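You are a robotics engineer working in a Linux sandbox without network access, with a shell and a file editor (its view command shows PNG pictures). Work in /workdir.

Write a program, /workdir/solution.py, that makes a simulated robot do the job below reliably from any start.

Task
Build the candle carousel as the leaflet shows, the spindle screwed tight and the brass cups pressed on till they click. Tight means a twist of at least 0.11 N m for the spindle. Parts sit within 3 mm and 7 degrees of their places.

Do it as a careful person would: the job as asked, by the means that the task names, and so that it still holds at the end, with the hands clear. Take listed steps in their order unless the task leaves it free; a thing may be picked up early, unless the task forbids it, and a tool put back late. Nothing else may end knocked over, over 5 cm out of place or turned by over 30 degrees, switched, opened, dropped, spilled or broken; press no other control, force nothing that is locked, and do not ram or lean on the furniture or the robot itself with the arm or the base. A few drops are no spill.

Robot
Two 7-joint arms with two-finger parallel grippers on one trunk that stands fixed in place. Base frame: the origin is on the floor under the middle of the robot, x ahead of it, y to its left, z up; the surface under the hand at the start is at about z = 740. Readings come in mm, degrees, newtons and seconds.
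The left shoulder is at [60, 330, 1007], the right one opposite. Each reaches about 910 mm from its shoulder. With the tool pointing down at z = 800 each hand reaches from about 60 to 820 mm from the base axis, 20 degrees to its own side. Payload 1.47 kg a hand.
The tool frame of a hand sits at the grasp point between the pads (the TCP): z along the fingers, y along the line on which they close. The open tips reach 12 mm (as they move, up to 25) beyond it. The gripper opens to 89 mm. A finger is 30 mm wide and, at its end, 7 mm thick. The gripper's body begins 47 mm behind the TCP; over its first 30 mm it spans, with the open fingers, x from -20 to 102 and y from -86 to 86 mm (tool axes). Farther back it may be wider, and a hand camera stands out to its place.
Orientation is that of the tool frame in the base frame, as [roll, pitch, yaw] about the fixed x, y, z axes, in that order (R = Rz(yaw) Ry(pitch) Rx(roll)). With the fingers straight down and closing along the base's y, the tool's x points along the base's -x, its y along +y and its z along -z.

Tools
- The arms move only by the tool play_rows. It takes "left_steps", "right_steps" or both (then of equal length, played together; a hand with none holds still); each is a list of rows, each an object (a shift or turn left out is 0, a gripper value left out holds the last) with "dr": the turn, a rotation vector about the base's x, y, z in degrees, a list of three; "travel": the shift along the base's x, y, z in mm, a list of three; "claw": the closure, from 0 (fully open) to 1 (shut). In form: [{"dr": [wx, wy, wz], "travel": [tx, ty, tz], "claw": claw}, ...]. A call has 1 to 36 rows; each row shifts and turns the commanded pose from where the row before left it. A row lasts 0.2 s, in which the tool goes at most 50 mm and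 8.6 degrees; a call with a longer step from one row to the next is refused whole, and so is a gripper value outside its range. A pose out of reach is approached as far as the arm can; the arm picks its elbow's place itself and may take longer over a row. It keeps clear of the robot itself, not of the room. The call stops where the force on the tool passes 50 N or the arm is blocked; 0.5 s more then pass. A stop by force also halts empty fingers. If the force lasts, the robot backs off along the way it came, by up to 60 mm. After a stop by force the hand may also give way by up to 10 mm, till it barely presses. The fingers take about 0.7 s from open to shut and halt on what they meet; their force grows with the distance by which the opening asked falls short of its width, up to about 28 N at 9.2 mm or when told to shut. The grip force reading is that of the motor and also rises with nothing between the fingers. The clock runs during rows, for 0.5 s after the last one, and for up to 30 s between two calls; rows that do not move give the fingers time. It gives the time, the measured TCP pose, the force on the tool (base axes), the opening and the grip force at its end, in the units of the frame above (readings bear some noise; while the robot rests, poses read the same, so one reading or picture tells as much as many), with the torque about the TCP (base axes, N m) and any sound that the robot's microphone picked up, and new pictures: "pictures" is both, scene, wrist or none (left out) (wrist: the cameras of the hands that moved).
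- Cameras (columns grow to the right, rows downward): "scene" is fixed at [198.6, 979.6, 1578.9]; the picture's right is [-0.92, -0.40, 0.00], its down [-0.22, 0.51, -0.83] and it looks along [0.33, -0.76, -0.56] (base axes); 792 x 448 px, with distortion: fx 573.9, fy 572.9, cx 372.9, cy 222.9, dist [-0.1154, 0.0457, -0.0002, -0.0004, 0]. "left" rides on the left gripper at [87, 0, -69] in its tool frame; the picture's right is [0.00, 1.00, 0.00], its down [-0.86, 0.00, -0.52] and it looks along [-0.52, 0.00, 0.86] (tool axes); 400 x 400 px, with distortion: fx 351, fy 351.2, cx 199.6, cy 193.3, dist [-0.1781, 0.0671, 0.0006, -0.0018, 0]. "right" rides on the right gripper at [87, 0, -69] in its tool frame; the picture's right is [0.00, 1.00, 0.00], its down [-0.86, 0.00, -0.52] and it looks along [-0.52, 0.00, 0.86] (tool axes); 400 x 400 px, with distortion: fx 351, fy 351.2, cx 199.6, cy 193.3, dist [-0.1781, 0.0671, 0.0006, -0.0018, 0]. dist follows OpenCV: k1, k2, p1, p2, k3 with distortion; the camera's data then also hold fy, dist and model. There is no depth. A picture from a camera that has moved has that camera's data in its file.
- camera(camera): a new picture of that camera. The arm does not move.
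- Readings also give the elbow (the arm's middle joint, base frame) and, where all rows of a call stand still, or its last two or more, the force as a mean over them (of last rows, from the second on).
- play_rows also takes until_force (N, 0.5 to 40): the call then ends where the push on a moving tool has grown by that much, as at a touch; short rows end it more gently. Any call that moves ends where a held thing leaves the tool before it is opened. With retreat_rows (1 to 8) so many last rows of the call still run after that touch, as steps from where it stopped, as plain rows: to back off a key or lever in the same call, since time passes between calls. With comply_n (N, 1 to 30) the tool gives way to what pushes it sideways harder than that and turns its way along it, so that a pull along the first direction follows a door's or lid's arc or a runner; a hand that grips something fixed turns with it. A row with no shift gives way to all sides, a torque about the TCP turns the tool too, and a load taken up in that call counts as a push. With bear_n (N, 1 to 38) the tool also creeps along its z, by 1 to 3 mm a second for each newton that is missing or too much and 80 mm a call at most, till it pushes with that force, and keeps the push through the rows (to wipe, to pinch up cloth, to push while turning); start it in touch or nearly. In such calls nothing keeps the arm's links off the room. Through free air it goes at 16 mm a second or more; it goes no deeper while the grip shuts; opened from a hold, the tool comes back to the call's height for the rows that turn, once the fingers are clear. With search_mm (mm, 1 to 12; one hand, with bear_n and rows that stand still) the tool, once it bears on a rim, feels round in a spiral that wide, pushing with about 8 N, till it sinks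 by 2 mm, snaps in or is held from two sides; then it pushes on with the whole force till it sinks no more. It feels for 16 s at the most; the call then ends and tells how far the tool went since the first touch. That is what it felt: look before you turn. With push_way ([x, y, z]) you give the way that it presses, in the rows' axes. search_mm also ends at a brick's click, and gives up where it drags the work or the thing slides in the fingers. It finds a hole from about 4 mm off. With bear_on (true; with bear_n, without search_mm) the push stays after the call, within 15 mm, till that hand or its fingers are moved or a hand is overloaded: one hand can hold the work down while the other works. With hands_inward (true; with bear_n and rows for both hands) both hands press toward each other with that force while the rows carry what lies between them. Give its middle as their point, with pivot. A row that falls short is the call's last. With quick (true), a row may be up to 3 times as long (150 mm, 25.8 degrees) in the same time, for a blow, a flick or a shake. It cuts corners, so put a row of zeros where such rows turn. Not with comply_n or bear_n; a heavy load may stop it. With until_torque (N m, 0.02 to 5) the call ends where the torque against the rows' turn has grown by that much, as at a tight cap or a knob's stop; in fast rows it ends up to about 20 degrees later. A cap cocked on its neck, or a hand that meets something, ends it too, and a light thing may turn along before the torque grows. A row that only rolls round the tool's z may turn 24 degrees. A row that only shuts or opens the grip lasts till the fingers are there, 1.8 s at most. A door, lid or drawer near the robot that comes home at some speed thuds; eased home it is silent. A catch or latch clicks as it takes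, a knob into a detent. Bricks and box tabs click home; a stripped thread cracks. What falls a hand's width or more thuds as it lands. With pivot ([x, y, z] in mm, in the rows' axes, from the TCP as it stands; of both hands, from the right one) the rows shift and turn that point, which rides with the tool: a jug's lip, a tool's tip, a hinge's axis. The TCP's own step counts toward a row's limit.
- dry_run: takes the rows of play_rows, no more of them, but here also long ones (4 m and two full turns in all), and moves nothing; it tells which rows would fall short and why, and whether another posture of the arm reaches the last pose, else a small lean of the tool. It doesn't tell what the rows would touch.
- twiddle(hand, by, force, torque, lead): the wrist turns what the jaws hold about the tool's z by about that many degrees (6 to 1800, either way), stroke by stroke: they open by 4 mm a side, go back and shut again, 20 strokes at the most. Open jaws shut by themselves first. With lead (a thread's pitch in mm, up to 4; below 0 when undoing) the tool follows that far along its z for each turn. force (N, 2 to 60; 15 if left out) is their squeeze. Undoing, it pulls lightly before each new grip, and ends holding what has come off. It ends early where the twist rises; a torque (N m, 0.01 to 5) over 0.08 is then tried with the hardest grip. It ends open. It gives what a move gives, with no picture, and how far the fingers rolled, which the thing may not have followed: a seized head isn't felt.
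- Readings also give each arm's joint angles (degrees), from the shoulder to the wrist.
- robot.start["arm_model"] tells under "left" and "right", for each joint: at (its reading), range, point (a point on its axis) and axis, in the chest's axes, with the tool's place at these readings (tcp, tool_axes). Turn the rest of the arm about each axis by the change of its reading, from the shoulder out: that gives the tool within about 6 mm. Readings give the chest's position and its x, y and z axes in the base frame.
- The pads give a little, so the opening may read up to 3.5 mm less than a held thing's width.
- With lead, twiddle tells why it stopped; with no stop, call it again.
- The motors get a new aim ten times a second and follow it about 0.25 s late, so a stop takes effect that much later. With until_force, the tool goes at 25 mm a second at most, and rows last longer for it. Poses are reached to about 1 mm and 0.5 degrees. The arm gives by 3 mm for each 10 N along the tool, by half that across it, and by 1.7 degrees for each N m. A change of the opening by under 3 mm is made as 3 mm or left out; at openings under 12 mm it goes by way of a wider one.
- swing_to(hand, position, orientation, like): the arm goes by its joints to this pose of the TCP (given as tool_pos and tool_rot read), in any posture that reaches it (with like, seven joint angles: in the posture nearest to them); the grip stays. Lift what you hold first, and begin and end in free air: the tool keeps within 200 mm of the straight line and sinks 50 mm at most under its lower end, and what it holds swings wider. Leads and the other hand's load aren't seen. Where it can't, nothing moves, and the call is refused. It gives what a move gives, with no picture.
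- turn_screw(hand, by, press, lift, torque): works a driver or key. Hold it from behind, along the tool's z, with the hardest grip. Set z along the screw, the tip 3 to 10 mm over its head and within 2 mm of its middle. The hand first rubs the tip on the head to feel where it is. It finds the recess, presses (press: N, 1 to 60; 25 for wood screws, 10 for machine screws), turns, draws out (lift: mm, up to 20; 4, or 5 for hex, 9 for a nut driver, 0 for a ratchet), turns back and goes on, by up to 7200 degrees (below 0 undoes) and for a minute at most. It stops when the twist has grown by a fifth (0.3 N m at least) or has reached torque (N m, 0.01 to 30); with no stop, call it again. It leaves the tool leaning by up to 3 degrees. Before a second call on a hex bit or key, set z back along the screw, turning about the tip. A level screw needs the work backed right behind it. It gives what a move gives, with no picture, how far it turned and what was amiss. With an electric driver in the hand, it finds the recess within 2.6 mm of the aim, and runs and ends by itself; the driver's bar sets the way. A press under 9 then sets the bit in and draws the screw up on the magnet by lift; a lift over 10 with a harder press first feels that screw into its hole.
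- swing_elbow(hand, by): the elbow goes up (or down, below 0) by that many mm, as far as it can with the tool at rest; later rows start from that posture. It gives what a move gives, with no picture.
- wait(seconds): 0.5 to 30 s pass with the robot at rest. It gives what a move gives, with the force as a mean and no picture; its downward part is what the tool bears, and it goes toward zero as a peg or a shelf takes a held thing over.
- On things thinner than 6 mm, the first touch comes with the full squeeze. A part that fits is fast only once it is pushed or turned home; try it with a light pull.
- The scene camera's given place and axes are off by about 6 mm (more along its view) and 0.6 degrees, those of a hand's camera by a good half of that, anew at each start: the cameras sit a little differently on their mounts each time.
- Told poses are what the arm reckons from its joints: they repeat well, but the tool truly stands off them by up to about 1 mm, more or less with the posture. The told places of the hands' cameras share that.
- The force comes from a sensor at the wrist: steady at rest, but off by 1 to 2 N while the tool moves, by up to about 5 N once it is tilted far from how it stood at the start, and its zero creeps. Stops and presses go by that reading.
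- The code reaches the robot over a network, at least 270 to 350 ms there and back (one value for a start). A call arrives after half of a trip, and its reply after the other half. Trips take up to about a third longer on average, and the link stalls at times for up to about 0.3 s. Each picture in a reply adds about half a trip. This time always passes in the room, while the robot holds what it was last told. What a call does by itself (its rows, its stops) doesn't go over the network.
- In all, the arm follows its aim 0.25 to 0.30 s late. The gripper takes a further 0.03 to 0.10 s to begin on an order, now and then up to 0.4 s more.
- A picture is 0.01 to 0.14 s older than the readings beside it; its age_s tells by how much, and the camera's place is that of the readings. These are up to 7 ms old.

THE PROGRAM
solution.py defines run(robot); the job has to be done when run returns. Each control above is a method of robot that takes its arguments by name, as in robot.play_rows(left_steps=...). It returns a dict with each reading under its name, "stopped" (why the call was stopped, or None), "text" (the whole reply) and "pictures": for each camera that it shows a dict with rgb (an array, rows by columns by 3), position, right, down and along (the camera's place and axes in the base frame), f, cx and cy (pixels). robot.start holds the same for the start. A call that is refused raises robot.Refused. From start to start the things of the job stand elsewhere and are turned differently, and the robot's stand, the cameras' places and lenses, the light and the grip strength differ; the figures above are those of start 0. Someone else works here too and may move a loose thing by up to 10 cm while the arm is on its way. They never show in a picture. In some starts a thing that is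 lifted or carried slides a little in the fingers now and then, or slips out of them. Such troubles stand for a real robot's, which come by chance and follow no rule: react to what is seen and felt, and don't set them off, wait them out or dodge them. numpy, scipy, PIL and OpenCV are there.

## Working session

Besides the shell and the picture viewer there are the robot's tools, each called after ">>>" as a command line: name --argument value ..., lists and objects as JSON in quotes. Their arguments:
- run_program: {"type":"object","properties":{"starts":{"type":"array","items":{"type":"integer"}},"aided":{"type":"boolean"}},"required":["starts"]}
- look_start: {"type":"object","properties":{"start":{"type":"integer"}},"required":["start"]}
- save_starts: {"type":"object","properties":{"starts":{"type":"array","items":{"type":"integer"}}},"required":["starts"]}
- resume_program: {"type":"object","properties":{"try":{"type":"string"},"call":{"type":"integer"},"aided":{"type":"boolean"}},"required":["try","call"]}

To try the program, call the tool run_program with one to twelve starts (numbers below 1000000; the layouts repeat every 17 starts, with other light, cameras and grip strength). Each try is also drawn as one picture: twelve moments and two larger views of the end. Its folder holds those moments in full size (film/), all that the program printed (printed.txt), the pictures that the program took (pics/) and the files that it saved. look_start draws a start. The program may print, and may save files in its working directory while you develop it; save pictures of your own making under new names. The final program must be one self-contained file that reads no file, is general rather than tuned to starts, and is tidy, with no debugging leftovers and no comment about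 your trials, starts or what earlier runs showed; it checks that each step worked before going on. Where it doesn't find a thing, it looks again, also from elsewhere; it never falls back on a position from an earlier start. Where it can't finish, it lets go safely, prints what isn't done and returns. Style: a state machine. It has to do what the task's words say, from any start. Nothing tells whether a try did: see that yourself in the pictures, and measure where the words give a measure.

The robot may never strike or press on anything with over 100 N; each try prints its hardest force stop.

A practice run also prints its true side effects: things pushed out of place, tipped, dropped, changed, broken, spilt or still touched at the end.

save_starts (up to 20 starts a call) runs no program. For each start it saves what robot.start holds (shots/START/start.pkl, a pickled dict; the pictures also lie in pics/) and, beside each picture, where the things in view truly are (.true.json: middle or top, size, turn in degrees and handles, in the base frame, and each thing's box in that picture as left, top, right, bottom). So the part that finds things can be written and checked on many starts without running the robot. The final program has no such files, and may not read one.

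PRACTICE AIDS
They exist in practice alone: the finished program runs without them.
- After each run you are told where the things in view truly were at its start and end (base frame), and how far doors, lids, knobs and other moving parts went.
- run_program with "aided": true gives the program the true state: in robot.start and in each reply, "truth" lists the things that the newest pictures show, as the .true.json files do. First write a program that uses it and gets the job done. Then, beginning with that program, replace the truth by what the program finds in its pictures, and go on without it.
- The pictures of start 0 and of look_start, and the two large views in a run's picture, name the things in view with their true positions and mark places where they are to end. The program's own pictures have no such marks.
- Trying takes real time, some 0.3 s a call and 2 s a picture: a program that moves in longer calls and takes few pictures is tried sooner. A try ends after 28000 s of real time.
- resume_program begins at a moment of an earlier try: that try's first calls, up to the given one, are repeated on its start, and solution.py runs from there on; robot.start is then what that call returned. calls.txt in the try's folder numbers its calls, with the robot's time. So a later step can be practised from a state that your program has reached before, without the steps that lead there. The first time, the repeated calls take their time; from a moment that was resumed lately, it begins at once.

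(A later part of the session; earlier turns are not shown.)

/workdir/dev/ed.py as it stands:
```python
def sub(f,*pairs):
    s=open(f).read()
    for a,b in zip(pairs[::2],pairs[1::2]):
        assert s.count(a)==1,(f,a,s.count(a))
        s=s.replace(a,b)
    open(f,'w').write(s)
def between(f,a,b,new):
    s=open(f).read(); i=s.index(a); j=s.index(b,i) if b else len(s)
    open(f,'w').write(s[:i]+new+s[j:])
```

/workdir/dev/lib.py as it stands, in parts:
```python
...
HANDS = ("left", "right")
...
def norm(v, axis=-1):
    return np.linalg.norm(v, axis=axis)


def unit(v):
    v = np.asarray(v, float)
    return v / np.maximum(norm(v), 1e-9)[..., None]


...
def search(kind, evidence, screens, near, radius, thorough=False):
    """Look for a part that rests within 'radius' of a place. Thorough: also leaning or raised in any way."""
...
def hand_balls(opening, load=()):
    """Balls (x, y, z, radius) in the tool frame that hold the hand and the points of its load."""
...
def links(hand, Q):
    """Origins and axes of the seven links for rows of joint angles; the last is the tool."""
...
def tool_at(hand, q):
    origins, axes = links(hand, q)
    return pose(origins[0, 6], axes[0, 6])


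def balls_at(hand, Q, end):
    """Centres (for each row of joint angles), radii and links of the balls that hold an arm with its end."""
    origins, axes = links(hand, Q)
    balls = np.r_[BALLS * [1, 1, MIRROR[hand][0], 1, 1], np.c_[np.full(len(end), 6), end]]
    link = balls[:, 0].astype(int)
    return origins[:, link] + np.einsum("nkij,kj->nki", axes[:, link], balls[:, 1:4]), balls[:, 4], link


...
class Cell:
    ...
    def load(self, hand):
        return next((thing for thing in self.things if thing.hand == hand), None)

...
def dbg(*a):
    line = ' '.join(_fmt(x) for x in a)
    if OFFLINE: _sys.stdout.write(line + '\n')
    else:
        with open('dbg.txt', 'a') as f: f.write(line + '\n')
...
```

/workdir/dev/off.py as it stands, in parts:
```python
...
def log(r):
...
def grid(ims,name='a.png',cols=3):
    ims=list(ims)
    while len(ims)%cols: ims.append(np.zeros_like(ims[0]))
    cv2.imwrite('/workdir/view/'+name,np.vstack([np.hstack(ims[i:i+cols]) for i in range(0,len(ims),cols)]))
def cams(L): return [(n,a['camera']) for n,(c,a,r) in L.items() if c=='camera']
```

```bash
cd /workdir/dev; cat > dd.sh <<'E'
#!/bin/bash
# dd.sh RUN START FROM TO : dbg lines between calls
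awk -v a=$3 -v b=$4 '/^== /{c=$4} c>=a&&c<b' /workdir/runs/$(printf %03d $1)_start$2/dbg.txt | grep -v '^  File\|^    \|^$\|^Traceback\|^TROUBLE\|^  truth\|^The above\|^== choose\|as was asked' | cut -c1-${5:-230}
E
chmod +x dd.sh; ./dd.sh 18 1 49 70; echo; ./dd.sh 18 1 673 769; echo; ./dd.sh 18 1 807 836
```

```text
base spots ((28.1 [370.0 210.0]) (32.5 [370.0 225.0]) (32.9 [385.0 210.0]))
== locate call 49 t 119 real 109 cpu 40 base
  refit cup [726.7 33.3 750.0] 0.98 65 0.64 2170.2
  search hub [705.0 29.4 755.0] 34 None
  search hub [739.9 37.6 755.0] 25 None
  search hub [596.0 1.58 755.0] 17 None
  search hub [565.5 -48.3 755.0] 8 None
  search hub [704.0 57.3 755.0] 8 None
  search spindle [705.0 29.4 755.0] 34 None
  search spindle [596.0 1.58 755.0] 17 None
== pick call 53 t 134 real 120 cpu 43 base
pick left 3 36.0 [26.8 34.4 2.97 103.9 12.0 29.2 140.0] [0.13 -0.22 -0.97]
  before 0.94 472 0.77 (1.48 0.04)
  in [-0.01 -0.59 -0.21] [0.50 0.50 -0.10]
  shut 0.00 6 23.1 [0.20 0.40 -0.20]
<run_path>.Trouble: the left hand shut to 0 mm on a width of 6 mm
== recover call 63 t 179 real 168 cpu 67 base
== inspect call 65 t 182 real 169 cpu 67 base

== locate call 673 t 1431 real 1184 cpu 233 vane
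  refit vane [677.9 -214.4 753.1] 0.93 163 0.72 4146.3
== pick call 678 t 1446 real 1196 cpu 235 vane
pick right 68 44.6 [21.3 36.0 -5.69 105.4 -46.2 32.2 10.0] [0.36 -0.35 -0.87]
  before 0.94 301 0.81 (0.25 0.09)
  in [0.93 0.91 -0.66] [0.00 0.50 0.50]
  shut 4.90 2.20 26.0 [-0.10 -0.80 3.60]
<run_path>.Trouble: the right hand shut to 5 mm on a width of 2.2 mm
== recover call 688 t 1462 real 1208 cpu 237 vane
== inspect call 690 t 1465 real 1210 cpu 237 vane
  host cup 0.88 23 [-0.64 -0.62 0.21] (0.91 6.19) ([0.14 0.38 -0.62] [0.09 0.05 -0.37])
  seated candle 1.00 33 0.41 1087.9 [0.93 0.38 -0.97] [0.12 -0.26 -0.00]
  host cup 0.77 27 [-0.11 0.30 0.00] (0.33 12.6) ([0.11 0.31 -0.49] [0.43 0.16 -0.48])
  seated candle 0.93 26 0.46 1032.2 [0.04 -0.53 -0.48] [-0.29 0.24 -0.00]
  host cup 0.77 24 [0.37 -0.08 0.09] (0.39 4.89) ([-0.04 0.22 -0.47] [0.31 -0.12 -0.40])
  seated candle 1.00 34 0.46 1104.9 [-0.23 0.23 -0.65] [-0.03 0.22 -0.00]
  host hub 0.93 38 [0.13 1.57 0.06] (1.57 0.58) ([0.20 0.07 -1.12] [0.18 0.55 -0.76])
  seated vane 0.82 27 0.39 586.2 [0.88 0.09 0.49] [-0.45 1.82 0.71]
  host hub 0.91 41 [-0.33 0.04 -0.04] (0.33 0.33) ([0.59 0.22 -1.01] [0.44 0.45 -0.78])
  seated vane 0.90 38 0.30 919.8 [0.80 -0.06 0.47] [0.70 2.44 -0.10]
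  host spindle 0.97 130 [-0.17 -1.75 -1.01] (2.03 0.58) ([0.27 -0.29 -1.34] [0.01 0.37 -1.04])
  seated hub 0.93 40 0.70 3097.8 [0.38 1.08 1.16] [0.28 -0.32 -0.00]
== check_seat call 696 t 1475 real 1221 cpu 240 vane
  host hub 0.96 156 [-0.13 0.48 0.42] (0.65 0.71) ([0.85 0.42 -0.26] [0.83 0.22 0.02])
  seated vane 0.93 124 0.63 3437.5 [0.89 -0.35 0.53] [-0.03 2.51 -0.71]
== locate call 700 t 1485 real 1229 cpu 242 vane
  refit vane [528.7 -407.2 754.3] 0.89 178 0.86 3425.9
== pick call 705 t 1495 real 1238 cpu 243 vane
pick right 54 33.7 [7.55 22.6 1.81 130.5 -72.4 53.3 6.00] [0.17 -0.74 -0.65]
   swing dq 15.1 [1.90 1.60 7.60 133.9 -45.2 53.0 -28.9] [17.0 1.75 -7.55 133.8 -44.8 52.9 -28.9]
  before 0.93 327 0.92 (1.06 0.28)
  in [0.42 0.62 0.44] [-0.60 0.60 0.50]
  shut 2.40 2.20 25.2 [-0.10 0.30 0.40]
== bring call 715 t 1516 real 1256 cpu 247 vane
== hand_over call 715 t 1516 real 1256 cpu 247 vane
meeting 37.1 [525.9 -60.7 926.5] [0.56 0.76 -0.33] [-0.02 -0.82 -0.57] [5.34 24.6 4.30 141.5 -48.5 -59.5 -96.0] [148.8 -85.9 -77.0 102.5 117.2 -50.0 -118.0]
   refused swing_to was refused: it found no way there; nothing moved [5.34 24.6 4.30 141.5 -48.5 -59.5 -96.0] [12.7 9.40 1.10 131.7 -60.1 6.40 -35.0] (525.9 -60.7 926.5)
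   refused swing_to was refused: it found no way there; nothing moved [9.02 17.0 2.70 136.6 -54.3 -26.6 -65.5] [12.7 9.40 1.10 131.7 -60.1 6.40 -35.0] (553.4 -79.0 880.8)
  held vane 0.96 259 0.50 [-0.32 -0.51 1.80] (1.89 0.74)
   swing dq 51.8 [55.2 -23.3 -28.8 116.2 106.0 22.3 -122.7] [107.0 -52.6 -50.9 121.0 57.1 -15.6 -102.7]
<run_path>.Trouble: the left arm didn't get into its posture: None
== recover call 727 t 1539 real 1281 cpu 249 vane
== inspect call 728 t 1540 real 1282 cpu 249 vane
   swing dq 8.62 [55.6 4.80 1.80 101.1 -15.2 91.1 -40.9] [47.5 5.03 10.4 100.9 -15.9 91.5 -40.0]
   swing dq 6.76 [44.4 -5.80 -7.20 104.6 5.00 96.3 -14.1] [37.6 -5.69 -0.74 104.5 5.35 96.4 -14.7]
  host cup 0.75 21 [0.59 0.33 -0.06] (0.68 10.1) ([0.10 0.05 -0.12] [0.20 -0.06 0.06])
  seated candle 0.95 19 0.40 565.6 [0.02 -0.29 0.12] [-0.13 -0.15 0.00]
  host cup 0.78 25 [-0.81 0.13 0.30] (0.88 14.2) ([-0.21 -0.21 -0.53] [-0.34 0.28 -0.59])
  seated candle 1.00 34 0.40 1096.7 [0.33 -0.53 -1.25] [-0.10 -0.03 -0.00]
  host cup 0.75 24 [0.16 -0.42 0.32] (0.56 1.01) ([-0.12 -0.46 -0.78] [-0.14 0.06 -0.19])
  seated candle 1.00 34 0.44 1079.9 [0.01 0.44 -1.24] [0.10 -0.08 -0.00]
  host hub 0.96 51 [0.55 0.26 -0.10] (0.62 0.77) ([-0.01 -0.23 -0.71] [-0.37 -0.06 -1.23])
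  seated vane 0.80 40 0.38 967.5 [0.54 -0.51 0.38] [-0.05 2.42 -1.21]
  host hub 0.94 50 [-0.65 -0.30 -0.60] (0.94 0.23) ([0.59 -0.02 -0.04] [0.13 0.02 -0.69])
  seated vane 0.94 16 0.34 477.6 [0.94 -0.15 0.80] [0.31 0.57 0.17]
  host spindle 0.96 131 [0.16 0.13 -0.82] (0.84 4.87) ([0.33 0.21 -0.43] [0.10 -0.46 -1.17])
  seated hub 0.93 51 0.48 3181.5 [-0.42 0.01 1.15] [-0.03 -0.19 -0.00]
== bring call 738 t 1559 real 1304 cpu 253 vane
== hand_over call 738 t 1559 real 1304 cpu 253 vane
meeting 40.8 [468.6 -211.0 853.8] [-0.54 0.74 -0.40] [0.40 -0.65 -0.65] [2.11 36.0 -11.4 101.9 46.3 100.7 136.0] [57.6 27.9 -1.05 121.7 -5.37 -19.2 -48.0]
  held vane 0.97 272 0.65 [-1.19 0.21 -0.67] (1.38 0.19)
  held vane 0.96 360 0.69 [2.80 0.16 -1.41] (3.14 0.45)
  in [0.94 0.27 -0.10] [0.40 -0.50 -0.60]
  shut 4.10 4 25.4 [0.70 -0.60 -0.30]
   call 758 play_rows stopped in row 5 (right hand): the arm was blocked; the commanded pose is now the measured one ()
<run_path>.Trouble: the right hand was stopped: stopped in row 5 (right hand): the arm was blocked; the commanded pose is now the measured one
== recover call 758 t 1596 real 1340 cpu 256 vane
== inspect call 759 t 1597 real 1341 cpu 256 vane
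  host cup 0.65 24 [-0.78 -0.04 0.44] (0.90 14.0) ([0.33 0.43 0.21] [0.42 0.29 -0.53])
  seated candle 0.91 31 0.49 1038.6 [-0.01 0.22 -1.18] [0.31 0.31 0.00]
  host cup 0.77 23 [-0.43 0.23 0.34] (0.59 2.38) ([0.77 0.13 -0.18] [0.63 -0.38 -0.91])
  seated candle 1.00 33 0.34 1125.5 [0.50 -1.01 -1.34] [0.04 0.08 -0.00]
  host cup 0.59 13 [-0.63 5.01 -0.59] (5.09 0.21) ([0.91 -0.57 -1.04] [0.31 0.00 -0.41])
  seated candle 0.96 24 0.21 566.2 [0.21 -0.78 0.10] [-0.18 -0.00 0.00]
  host hub 0.93 83 [2.83 -0.05 0.09] (2.83 0.89) ([-1.05 -0.35 -0.82] [-0.50 0.28 -1.49])
  seated vane 0.98 58 0.41 1246.9 [0.24 -1.40 0.14] [-0.54 2.79 -3.15]
  host hub 0.87 80 [-0.56 -0.21 0.00] (0.60 0.96) ([-0.36 -0.05 -1.01] [0.40 0.42 -1.40])
  seated vane 0.99 79 0.44 2218.2 [0.65 0.05 -0.15] [0.76 1.99 0.05]
  host spindle 0.91 127 [-0.67 -0.66 -0.74] (1.20 2.57) ([-0.18 -0.02 -0.83] [-0.35 0.52 -1.51])
  seated hub 0.83 76 0.32 7795.6 [0.24 0.42 0.58] [0.21 -0.25 -0.00]
== bring call 768 t 1613 real 1360 cpu 259 vane
bring 17.8 [16.4 -32.9 4.37 139.8 0.16 74.1 -16.0] [-0.00 0.04 -1.00]

== pick call 807 t 1690 real 1440 cpu 271 vane
pick right 30 29.3 [9.37 46.3 -0.63 85.7 -39.9 60.2 60.0] [0.01 -0.57 -0.82]
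  before 0.94 307 0.95 (1.67 0.31)
  in [0.54 0.22 0.12] [0.10 0.30 0.00]
  shut 2.40 2.20 24.2 [0.10 0.00 1.70]
== bring call 817 t 1708 real 1455 cpu 274 vane
== hand_over call 817 t 1708 real 1455 cpu 274 vane
meeting 32.4 [493.7 -157.2 906.1] [-0.11 0.99 0.05] [0.04 -0.39 -0.92] [6.26 34.5 -18.8 118.4 82.1 109.3 100.0] [38.9 13.8 6.37 115.8 23.0 34.3 0.00]
  held vane 0.80 183 0.23 [-0.53 -0.16 -2.80] (2.85 1.02)
  held vane 0.86 303 0.56 [0.66 0.97 -1.10] (1.61 0.15)
  in [1.20 0.56 -0.06] [0.50 -0.50 -0.40]
  shut 4.10 4 25.1 [1.90 0.00 -0.60]
   call 834 play_rows stopped in row 1 (right hand): the arm was blocked; the commanded pose is now the measured one ()
<run_path>.Trouble: the right hand was stopped: stopped in row 1 (right hand): the arm was blocked; the commanded pose is now the measured one
== recover call 834 t 1742 real 1493 cpu 280 vane
== inspect call 835 t 1743 real 1494 cpu 280 vane
  host cup 0.64 25 [-0.79 0.20 0.49] (0.95 2.39) ([-0.13 0.48 0.36] [0.03 0.13 -0.24])
  seated candle 0.88 28 0.50 1039.8 [0.06 0.10 -1.10] [0.61 0.46 -0.00]
  host cup 0.75 24 [-0.27 -0.06 0.41] (0.49 17.4) ([0.72 0.07 -0.13] [0.60 -0.16 -0.77])
  seated candle 0.94 30 0.30 1094.3 [0.85 -0.22 -1.40] [0.59 -0.28 -0.00]
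  host cup 0.62 13 [-0.70 4.68 -0.47] (4.76 5.55) ([0.63 -0.44 -0.83] [0.64 0.06 -0.77])
  seated candle 0.96 22 0.34 561.7 [0.21 -0.65 -0.14] [-0.07 0.11 -0.00]
  host hub 0.93 55 [1.44 -0.45 -0.10] (1.51 0.72) ([0.31 -0.94 -0.90] [0.07 0.28 -1.44])
  seated vane 0.91 21 0.34 431.6 [0.45 -0.62 -0.14] [0.36 2.53 -1.75]
  host hub 0.93 54 [0.09 -0.27 -0.31] (0.42 0.66) ([0.34 -0.23 -0.54] [0.25 0.66 -1.17])
  seated vane 0.83 19 -0.08 542.2 [0.30 -0.58 0.06] [-0.69 1.35 -0.38]
  host hub 0.96 55 [-0.44 0.16 -0.30] (0.56 0.63) ([0.77 -0.09 -0.37] [0.49 0.70 -0.90])
  seated vane 0.94 64 0.59 1924.4 [0.94 0.04 1.03] [0.33 2.47 -0.39]
  host spindle 0.91 123 [-0.73 0.22 -0.79] (1.10 3.12) ([0.58 0.16 -0.64] [-0.27 0.53 -1.20])
  seated hub 0.93 55 0.37 5756.6 [0.42 -0.41 0.95] [-0.11 -0.03 -0.00]
```

```bash
cd /workdir/dev; cat >> off.py <<'E'
def brief(L,a,b,hands=HANDS):
    for n in range(a,b+1):
        if n not in L: continue
        c,ar,r=L[n]; h=ar.get('hand') or ar.get('camera') or ('left' if 'left_steps' in ar else 'right')
        if h=='scene': continue
        rows=ar.get(h+'_steps'); info=''
        if rows: info='%dx%s'%(len(rows),{k:np.round(v,1).tolist() for k,v in rows[0].items()})
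        if c=='swing_to': info='like '+str(np.round(ar['like']).astype(int).tolist())
        print(n,c[:5],h[0],info,'| t%.0f'%r['t'],np.round(r[h+'_tool_pos']).astype(int).tolist(),'F',r[h+'_contact_force'],'o',r[h+'_opening'],np.round(r[h+'_joint angles']).astype(int).tolist(),(r['stopped'] or '')[:50])
def pics(L,ns,name='a.png',cols=4,s=1):
    ims=[]
    for n in ns:
        c=L[n][1]['camera']; im=cv2.resize(np.ascontiguousarray(L[n][2]['pictures'][c]['rgb'][::-1,::-1,::-1]),None,fx=s,fy=s); cv2.putText(im,'%d %s'%(n,c),(5,15),0,0.5,(255,255,255)); ims.append(im)
    grid(ims,name,min(cols,len(ims)))
E
cat > t7.py <<'E'
from off import *
L=log((18,1))
brief(L,56,66); print(); brief(L,722,728); print(); brief(L,752,759);print(); brief(L,829,835)
print(L[727][2]['text'][-300:]); print(L[758][2]['text'][-300:])
print([c for c in cams(L) if 50<c[0]<72 or 675<c[0]<690 or 740<c[0]<760 or 820<c[0]<835])
E
python3 t7.py
```

```text
56 swing l like [26, 27, 2, 106, 12, 35, 140] | t170 [587, 22, 845] F [0.1, 0.2, -0.5] o 17.6 [27, 27, 2, 106, 13, 35, 139] Traceback (most recent call last):
  File "/workdir/dev/t7.py", line 3, in <module>
    brief(L,56,66); print(); brief(L,722,728); print(); brief(L,752,759);print(); brief(L,829,835)
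    ~~~~~^^^^^^^^^
  File "/workdir/dev/off.py", line 62, in brief
    print(n,c[:5],h[0],info,'| t%.0f'%r['t'],np.round(r[h+'_tool_pos']).astype(int).tolist(),'F',r[h+'_contact_force'],'o',r[h+'_opening'],np.round(r[h+'_joint angles']).astype(int).tolist(),(r['stopped'] or '')[:50])
                                      ~^^^^^
KeyError: 't'
```

```bash
cd /workdir/dev; python3 - <<'P'
from ed import *
sub('off.py',"        if h=='scene': continue\n","        if c=='camera': print(n,'camera',h); continue\n")
P
python3 t7.py
```

```text
56 swing l like [26, 27, 2, 106, 12, 35, 140] | t170 [587, 22, 845] F [0.1, 0.2, -0.5] o 17.6 [27, 27, 2, 106, 13, 35, 139] 
57 camera left
58 play_ l 1x{'travel': [3.2, -5.9, -18.9], 'dr': [0.2, -0.1, 0.1]} | t172 [591, 16, 826] F [-0.1, 0.5, -0.5] o 17.6 [28, 30, 1, 105, 12, 32, 141] 
59 play_ l 1x{'travel': [-0.2, 0.6, -0.2], 'dr': [-0.4, 0.3, -0.4]} | t173 [590, 17, 825] F [0.0, 0.6, -0.3] o 17.6 [27, 30, 2, 106, 13, 33, 139] 
60 play_ l 1x{'travel': [-0.0, -0.3, 0.6], 'dr': [0.2, -0.0, 0.2]} | t174 [591, 16, 827] F [0.1, 0.4, -0.7] o 17.6 [27, 30, 2, 105, 13, 33, 139] 
61 play_ l 1x{'travel': [-0.2, -0.1, -1.0], 'dr': [0.2, -0.0, 0.2]} | t175 [590, 17, 825] F [0.0, 0.5, -0.6] o 17.6 [28, 30, 2, 105, 12, 33, 140] 
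62 play_ l 7x{'travel': [0.6, -1.2, -4.7], 'dr': [-0.0, -0.0, 0.0]} | t178 [594, 8, 792] F [0.5, 0.5, -0.1] o 17.6 [28, 34, 2, 104, 13, 29, 140] 
63 play_ l 1x{'claw': 1.0} | t179 [594, 8, 792] F [0.2, 0.4, -0.2] o 0.0 [28, 34, 2, 104, 13, 29, 140] 
64 play_ l 1x{'claw': 0.8} | t180 [594, 8, 792] F [0.4, 0.3, -0.4] o 18.1 [28, 34, 2, 104, 13, 29, 140] 
65 play_ l 5x{'travel': [-1.5, 2.5, 10.6], 'dr': [0.0, 0.0, 0.0]} | t182 [586, 21, 845] F [0.2, 0.4, -0.5] o 18.1 [28, 27, 1, 106, 13, 34, 140] 
66 swing l like [29, 19, -7, 102, 12, 55, 116] | t185 [579, 84, 916] F [0.3, 0.0, -0.4] o 18.1 [29, 19, -6, 102, 12, 54, 116] 

722 camera right
723 swing l like [27, -37, -12, 137, 1, 55, -44] | t1532 [436, 224, 1087] F [0.3, -0.5, -0.6] o 15.9 [26, -37, -12, 138, 1, 54, -44] 
724 swing l like [54, -30, -22, 141, -4, 38, -66] | t1534 [427, 91, 1046] F [0.2, -0.6, -0.5] o 15.9 [53, -30, -21, 141, -3, 39, -67] 
725 swing l like [72, -20, -30, 139, -7, 24, -84] | t1535 [429, -3, 1027] F [0.5, -0.3, -0.6] o 15.9 [70, -20, -29, 139, -6, 24, -84] 
726 camera left
727 swing l like [107, -53, -51, 121, 57, -16, -103] | t1539 [563, 102, 1324] F [0.4, -0.5, -0.6] o 15.9 [55, -23, -29, 116, 106, 22, -123] 
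728 play_ r 1x{'claw': 1.0} | t1540 [526, -61, 927] F [-0.1, 0.2, 0.2] o 2.4 [6, 25, 3, 142, -48, -60, -96] 

752 play_ l 1x{'travel': [0.7, -0.1, 0.3], 'dr': [0.1, 0.0, -0.3]} | t1586 [398, -208, 905] F [0.3, -0.3, -0.6] o 15.9 [58, 21, -2, 128, -8, -19, -46] 
753 play_ l 1x{'travel': [-0.7, 0.2, 0.7], 'dr': [0.0, 0.1, 0.2]} | t1587 [396, -208, 907] F [0.3, -0.3, -0.4] o 15.9 [58, 21, -2, 128, -7, -19, -46] 
754 play_ l 1x{'travel': [0.8, -0.3, -0.8], 'dr': [0.0, 0.1, 0.3]} | t1588 [398, -208, 905] F [0.1, -0.3, -0.5] o 15.9 [59, 21, -3, 128, -6, -18, -46] 
755 play_ l 7x{'travel': [1.9, -3.3, -3.1], 'dr': [-0.1, -0.0, -0.0]} | t1591 [410, -231, 884] F [0.4, -0.5, -0.6] o 15.9 [60, 28, -3, 122, -6, -20, -46] 
756 play_ l 1x{'claw': 1.0} | t1592 [411, -231, 884] F [0.7, -0.6, -0.3] o 4.1 [59, 28, -3, 122, -6, -20, -46] 
757 play_ r 1x{'claw': 0.8} | t1594 [468, -211, 853] F [0.0, 0.1, 0.2] o 14.0 [1, 36, -10, 102, 46, 100, 136] 
758 play_ r 5x{'travel': [5.9, -8.1, 4.5], 'dr': [0.0, 0.0, 0.0]} | t1596 [494, -244, 874] F [0.1, -0.1, 0.3] o 14.0 [-2, 39, -11, 93, 44, 106, 138] stopped in row 5 (right hand): the arm was blocked
759 play_ l 1x{'claw': 1.0} | t1597 [411, -231, 884] F [0.4, -0.6, -0.5] o 4.1 [59, 28, -3, 122, -6, -20, -46] 

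829 play_ l 1x{'travel': [0.4, -0.4, 0.3], 'dr': [0.1, 0.1, 0.0]} | t1733 [444, -93, 943] F [0.8, -0.2, -0.6] o 15.9 [41, 10, 3, 116, 22, 39, 2] 
830 play_ l 8x{'travel': [0.3, -1.7, -4.0], 'dr': [-0.1, -0.0, 0.0]} | t1736 [447, -108, 911] F [0.5, -0.5, -0.4] o 15.9 [41, 14, 4, 115, 23, 34, 1] 
831 play_ l 1x{'claw': 1.0} | t1737 [447, -107, 911] F [1.9, 0.0, -0.6] o 4.1 [42, 14, 4, 115, 23, 34, 1] 
832 play_ r 1x{'claw': 0.8} | t1738 [494, -157, 906] F [0.0, 0.0, 0.5] o 14.0 [4, 34, -16, 118, 81, 108, 100] 
833 play_ r 5x{'travel': [1.3, -10.9, -0.6], 'dr': [0.0, 0.0, 0.0]} | t1740 [498, -205, 905] F [0.1, 0.0, 0.1] o 14.0 [-1, 37, -18, 114, 77, 113, 100] 
834 play_ r 1x{'travel': [2.6, -6.5, -1.5], 'dr': [-0.3, -0.0, -0.6]} | t1742 [500, -204, 904] F [0.1, -0.3, 0.1] o 14.0 [-1, 38, -18, 113, 77, 113, 100] stopped in row 1 (right hand): the arm was blocked
835 play_ l 1x{'claw': 1.0} | t1743 [446, -107, 911] F [0.5, -0.5, -0.6] o 4.1 [42, 14, 4, 115, 23, 34, 1] 
.2, 0.3, 0.1]
right_ft_torque: [0.0, 0.04, -0.02]
right_opening: 2.4
right_grip_force: 24.8
right_joint angles: [6.5, 24.6, 3.2, 141.5, -48.3, -60.0, -95.9]
right_elbow: [228.0, -308.1, 1252.1]
chest position: [0.2, -0.0, 1007.1]
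chest axes: [[1.0, 0.0, -0.0001], [0.0, 1.0, 0.0], [0.0001, 0.0, 1.0]]
ut the tool's z of: [40.0, -360.0]
the right forearm leant on something, up to 15 N
chest position: [0.1, 0.1, 1007.1]
chest axes: [[1.0, 0.0, 0.0], [0.0, 1.0, -0.0001], [0.0, 0.0001, 1.0]]
stops so far: 1
stopped in row 5 (right hand): the arm was blocked; the commanded pose is now the measured one
[(51, 'right'), (53, 'right'), (57, 'left'), (67, 'left'), (70, 'left'), (676, 'right'), (678, 'right'), (682, 'right'), (741, 'right'), (745, 'left'), (750, 'left'), (822, 'right'), (825, 'left'), (827, 'left')]
```

```bash
cd /workdir/dev; cat > t7.py <<'E'
from off import *
import re
def feat(h,a,b):
    Q=np.linspace(a,b,30); o,ax=links(h,Q); p=o[:,6]
    sink=min(p[0,2],p[-1,2])-p[:,2].min()
    d=unit(p[-1]-p[0]); dev=norm(np.cross(p-p[0],d)).max()
    c,r,l=balls_at(h,Q,hand_balls(20))
    own=l==6; oth=(l<5)
    g=(norm(c[:,own][:,:,None]-c[:,oth][:,None])-r[own][:,None]-r[oth]).min()
    return 'sink %.0f dev %.0f self %.0f low %.0f'%(sink,dev,g,(c[:,l>=4,2]-r[l>=4]).min()),sink
bad=[];cross=[]
for d in sorted(glob.glob('/workdir/runs/01[6-8]*')):
    for l in open(d+'/dbg.txt'):
        if l.startswith('   refused swing'):
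            m=re.findall(r'\[([^\]]*)\]',l); like_,cur=[np.array(x.split(),float) for x in m]; pos=np.array(re.search(r'\(([^)]*)\)',l).group(1).split(),float)
            h=min(HANDS,key=lambda h:norm(tool_at(h,like_)[:3,3]-pos))
            print('REF',d[-10:],h[0],cur.round().astype(int),like_.round().astype(int),feat(h,cur,like_)[0])
    L={}
    for p in sorted(glob.glob(d+'/log*.pkl')):
        f=open(p,'rb')
        while True:
            try: n,c,a,rep=pickle.load(f)
            except EOFError: break
            rep.pop('pictures',0); L[n]=(c,a,rep)
    for n,(c,a,rep) in sorted(L.items()):
        for l in rep['text'].split('\n'):
            if 'leant' in l or 'slid' in l or 'touch' in l: print(d[-10:],n,c,l[:100])
        if c=='swing_to' and n-1 in L:
            h=a['hand']; cur=np.array(L[n-1][2][h+'_joint angles']); lk=np.array(a['like']); got=np.array(rep[h+'_joint angles'])
            f,s=feat(h,cur,lk)
            if abs(got-lk)[[1,3,4,5,6]].max()>15: print('DIV',d[-10:],n,h[0],cur.round().astype(int),lk.round().astype(int),got.round().astype(int),f)
            elif cur[5]*lk[5]<0 or s>25: cross.append('ok  %s %s %s %s'%(h[0],cur.round().astype(int),lk.round().astype(int),f))
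print(len(cross)); print('\n'.join(cross[:30]))
L=log((18,1))
for n in (57,67): print([ (t['name'],t['centre']) for t in L[n][2]['truth'] if 'base' in t['name']])
E
python3 t7.py
```

```text
REF 016_start0 l [  9  12  -6 125  19  26 144] [ 17   7   6 135  76  -4 136] sink 0 dev 28 self 45 low 843
REF 016_start0 l [ 16   7   7 135  76  -4 135] [ 22   7  15 127 113 -28 130] sink 0 dev 17 self 44 low 857Traceback (most recent call last):
  File "/workdir/dev/t7.py", line 29, in <module>
    h=a['hand']; cur=np.array(L[n-1][2][h+'_joint angles']); lk=np.array(a['like']); got=np.array(rep[h+'_joint angles'])
                              ~~~~~~~~~^^^^^^^^^^^^^^^^^^^
KeyError: 'left_joint angles'
```

```bash
cd /workdir/dev; python3 - <<'P'
from ed import *
sub('t7.py',"""    for n,(c,a,rep) in sorted(L.items()):
""","""    rd={}
    for n,(c,a,rep) in sorted(L.items()):
        prev=dict(rd); rd.update(rep)
""","n-1 in L:","'left_joint angles' in prev:","L[n-1][2][h+'_joint angles']","prev[h+'_joint angles']")
P
python3 t7.py
```

```text
REF 016_start0 l [  9  12  -6 125  19  26 144] [ 17   7   6 135  76  -4 136] sink 0 dev 28 self 45 low 843
REF 016_start0 l [ 16   7   7 135  76  -4 135] [ 22   7  15 127 113 -28 130] sink 0 dev 17 self 44 low 857
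017_start0 785 play_rows the left tool went since the first touch: [-0.2, 1.2, -1.4]
REF 018_start1 r [ 27  19  -2 104 -51   0   5] [ 11  26  -3 108 -94 -59 -58] sink 0 dev 16 self 44 low 964
REF 018_start1 r [ 27  19  -2 104 -51   0   5] [ 19  23  -2 106 -73 -30 -27] sink 0 dev 5 self 47 low 997
REF 018_start1 l [  10   47   11   92 -104  -60  -78] [  13   13    7  107  -53   10 -106] sink 0 dev 75 self 42 low 866
REF 018_start1 r [ 13   9   1 132 -60   6 -35] [  5  25   4 142 -48 -60 -96] sink 12 dev 36 self 42 low 836
REF 018_start1 r [ 13   9   1 132 -60   6 -35] [  9  17   3 137 -54 -27 -66] sink 5 dev 8 self 43 low 836
DIV 018_start1 727 l [ 70 -20 -29 139  -6  24 -84] [ 107  -53  -51  121   57  -16 -103] [  55  -23  -29  116  106   22 -123] sink 0 dev 104 self 42 low 988
018_start1 758 play_rows the right forearm leant on something, up to 15 N
018_start1 760 swing_to the right forearm leant on something, up to 4 N
018_start1 761 swing_to the right forearm leant on something, up to 5 N
018_start1 762 swing_to the right forearm leant on something, up to 4 N
018_start1 790 play_rows the left tool went since the first touch: [-1.9, 0.9, -16.2]
018_start1 833 play_rows the right forearm leant on something, up to 25 N
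018_start1 834 play_rows the right forearm leant on something, up to 52 N
018_start1 835 play_rows the right forearm leant on something, up to 23 N
018_start1 836 play_rows the right forearm leant on something, up to 9 N
018_start1 837 swing_to the right forearm leant on something, up to 14 N
018_start1 838 swing_to the right forearm leant on something, up to 16 N
018_start1 839 swing_to the right forearm leant on something, up to 12 N
018_start1 840 play_rows the right forearm leant on something, up to 10 N
018_start1 935 play_rows the left tool went since the first touch: [-0.1, 0.8, -0.3]
REF 018_start2 l [  17   32    0   97  -55   16 -120] [  16   26   -3  109  -93   -9 -104] sink 0 dev 12 self 42 low 848
REF 018_start2 l [  17   26   -4  109  -94   -9 -103] [  23    5  -21  128 -137  -29 -101] sink 0 dev 6 self 42 low 848
018_start2 372 play_rows the left tool went since the first touch: [-0.5, 0.1, -0.2]
018_start2 749 play_rows the left tool went since the first touch: [3.3, -2.4, -1.4]
DIV 018_start3 520 l [ 53   1 -12 132  -7 -24  -8] [ 54  10 -17 146  -6 -77 -82] [ 40 -17  -1 144 174  49  97] sink 0 dev 4 self 42 low 966
DIV 018_start3 655 r [ 44  11  18 113  11 -12  68] [ 69  38  -1 123   4 -67  82] [115  59 -61 124   2 -64 131] sink 0 dev 27 self 42 low 865
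56
ok  l [  9   9   4 131  46  10 141] [ 17   7   6 135  76  -4 136] sink 0 dev 8 self 45 low 857
ok  l [  1 -18  14 135 110 -23  79] [-10 -28   8 133  55  32  40] sink 0 dev 38 self 42 low 1018
ok  r [ 20 -12  -8 134 -64   5 -19] [  31    2  -28  126 -103  -47  -42] sink 0 dev 36 self 45 low 994
ok  r [ 39  -1 -18 130 -91 -34 -32] [ 32  -9  -8 129 -59   7 -13] sink 0 dev 24 self 46 low 1005
ok  r [ 20 -11  -3 125 -86   3 -91] [  32   -3  -19  111 -141  -46  -73] sink 0 dev 47 self 42 low 1029
ok  r [  34   -6   -4  116 -125  -33  -52] [ 15 -25  -2 124 -61  30 -26] sink 0 dev 97 self 44 low 1037
ok  l [  7   5  34 130   2  28  36] [-47  16  84 144 -22   3  72] sink 25 dev 30 self 42 low 836
ok  l [-47  16  84 144 -19   2  70] [-97  28 130 157 -45 -22 109] sink 0 dev 11 self 42 low 860
ok  l [-102   -2  152  147  -38  -22  111] [-72  -6 106 135  -9  11  99] sink 5 dev 25 self 42 low 893
ok  r [ 22  -2  -3 126 -36  23  17] [ 23  -4  -6 136 -90 -30 -14] sink 0 dev 46 self 49 low 971
ok  r [  35   -9    1  133 -101  -31  -24] [ 23   1  -4 126 -55   8 -58] sink 0 dev 56 self 44 low 973
ok  r [ 13  18 -13 114 -34   9  -1] [ 10  19 -19 128 -51 -39 -43] sink 0 dev 9 self 45 low 920
ok  r [  9  14  -8 135 -37 -22 -38] [ 10   9   4 123  12  24 -21] sink 0 dev 10 self 45 low 882
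ok  r [ 12  34  -8  98 -47  14 -16] [ 10  24 -14 127 -64 -33 -28] sink 6 dev 8 self 47 low 833
ok  r [  36   -2    4  105 -150  -36 -124] [ 22 -16   3 113 -99   7 -83] sink 0 dev 51 self 42 low 1056
ok  l [46 38 -2 84 -3  9 17] [ 51  41  -2  99   0 -28 -50] sink 0 dev 9 self 44 low 922
ok  l [ 40  14   0 124   3 -17 -97] [ 11 -12  -1 128   0  34 -48] sink 0 dev 37 self 42 low 971
ok  l [ -12   -6    2  147  -76    5 -123] [  -5  -10  -13  144 -115   -8  -97] sink 0 dev 11 self 42 low 865
ok  r [ 38 -11   3 140 -26  58 -60] [  69    5  -13  140  -75   -3 -108] sink 0 dev 77 self 42 low 848
ok  l [ -37  -54    7  160 -136  -12  -38] [-31 -49   5 150 -93  21 -22] sink 0 dev 24 self 45 low 965
ok  r [  64    4   -8  140  -74   -3 -109] [ 64  11  -6 117 -10  50 -96] sink 0 dev 39 self 42 low 849
ok  r [-11 -30  25 145 -46  25 -20] [-27 -20  41 150 -81 -28 -44] sink 0 dev 40 self 45 low 931
ok  r [-12 -15  44 144 -77 -11 -22] [-13 -16  35 143 -47  25 -10] sink 0 dev 31 self 47 low 926
ok  r [  42  -10  -22  140 -109  -36  -24] [ 37   2 -14 122 -56   5 -18] sink 0 dev 28 self 47 low 955
ok  l [ 19  10  10 102  35  54   1] [ 18  25  -1  93 -25  -7 -44] sink 5 dev 49 self 45 low 997
ok  l [ 11  30  10  99 -79 -25 -92] [  13   13    7  107  -53   10 -106] sink 0 dev 20 self 42 low 933
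ok  r [ 13   9   1 132 -60   6 -35] [ 11  13   2 134 -57 -10 -50] sink 0 dev 2 self 44 low 836
ok  r [  4   2   1 138 -32  -9 -64] [ -2 -21   3 134 -15  41 -32] sink 0 dev 26 self 43 low 935
ok  l [ 38  15   7 108  37  37   8] [ 52  15   2 124  20  -1 -18] sink 0 dev 16 self 48 low 906
ok  l [ 59  28  -3 122  -6 -20 -46] [ 47   9   4 129  -1  19 -21] sink 2 dev 12 self 44 low 846
[('carousel base', [597.0, 7.0, 756.0])]
[('carousel base', [551.0, -32.0, 756.0])]
```

```bash
cd /workdir/dev; cat > t7.py <<'E'
from off import *
L=log((18,1)); M=log((18,3)); N=log((18,2))
L[1]=M[955 if M[955][0]=='camera' else 957]; L[2]=M[961]; L[3]=M[708]; L[4]=M[804]; L[5]=M[886]
pics(L,[678,682,802,881,946,950,1,2,3,4,5],cols=4)
E
python3 t7.py; ./dd.sh 18 1 940 951;./dd.sh 18 3 952 962
```

```text
== locate call 940 t 1944 real 1725 cpu 306 vane
  refit vane [686.1 -221.4 751.4] 0.77 95 0.64 3399.1
== pick call 946 t 1959 real 1736 cpu 309 vane
== locate call 946 t 1959 real 1737 cpu 309 vane
  refit vane [685.7 -221.1 751.1] 0.76 95 0.63 3392.9
== pick call 950 t 1965 real 1742 cpu 311 vane
== locate call 950 t 1965 real 1743 cpu 311 vane
  refit vane [685.7 -221.1 750.7] 0.84 115 0.67 3514.0
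== locate call 952 t 1913 real 1741 cpu 319 vane
  refit vane [780.0 -71.4 753.3] 0.91 183 0.91 3019.3
== pick call 957 t 1926 real 1753 cpu 324 vane
== locate call 957 t 1926 real 1753 cpu 324 vane
  refit vane [778.5 -72.2 753.5] 0.87 172 0.89 3140.0
== pick call 961 t 1934 real 1761 cpu 327 vane
== locate call 961 t 1934 real 1762 cpu 327 vane
  refit vane [778.0 -72.4 753.6] 0.91 180 0.90 3053.7
```

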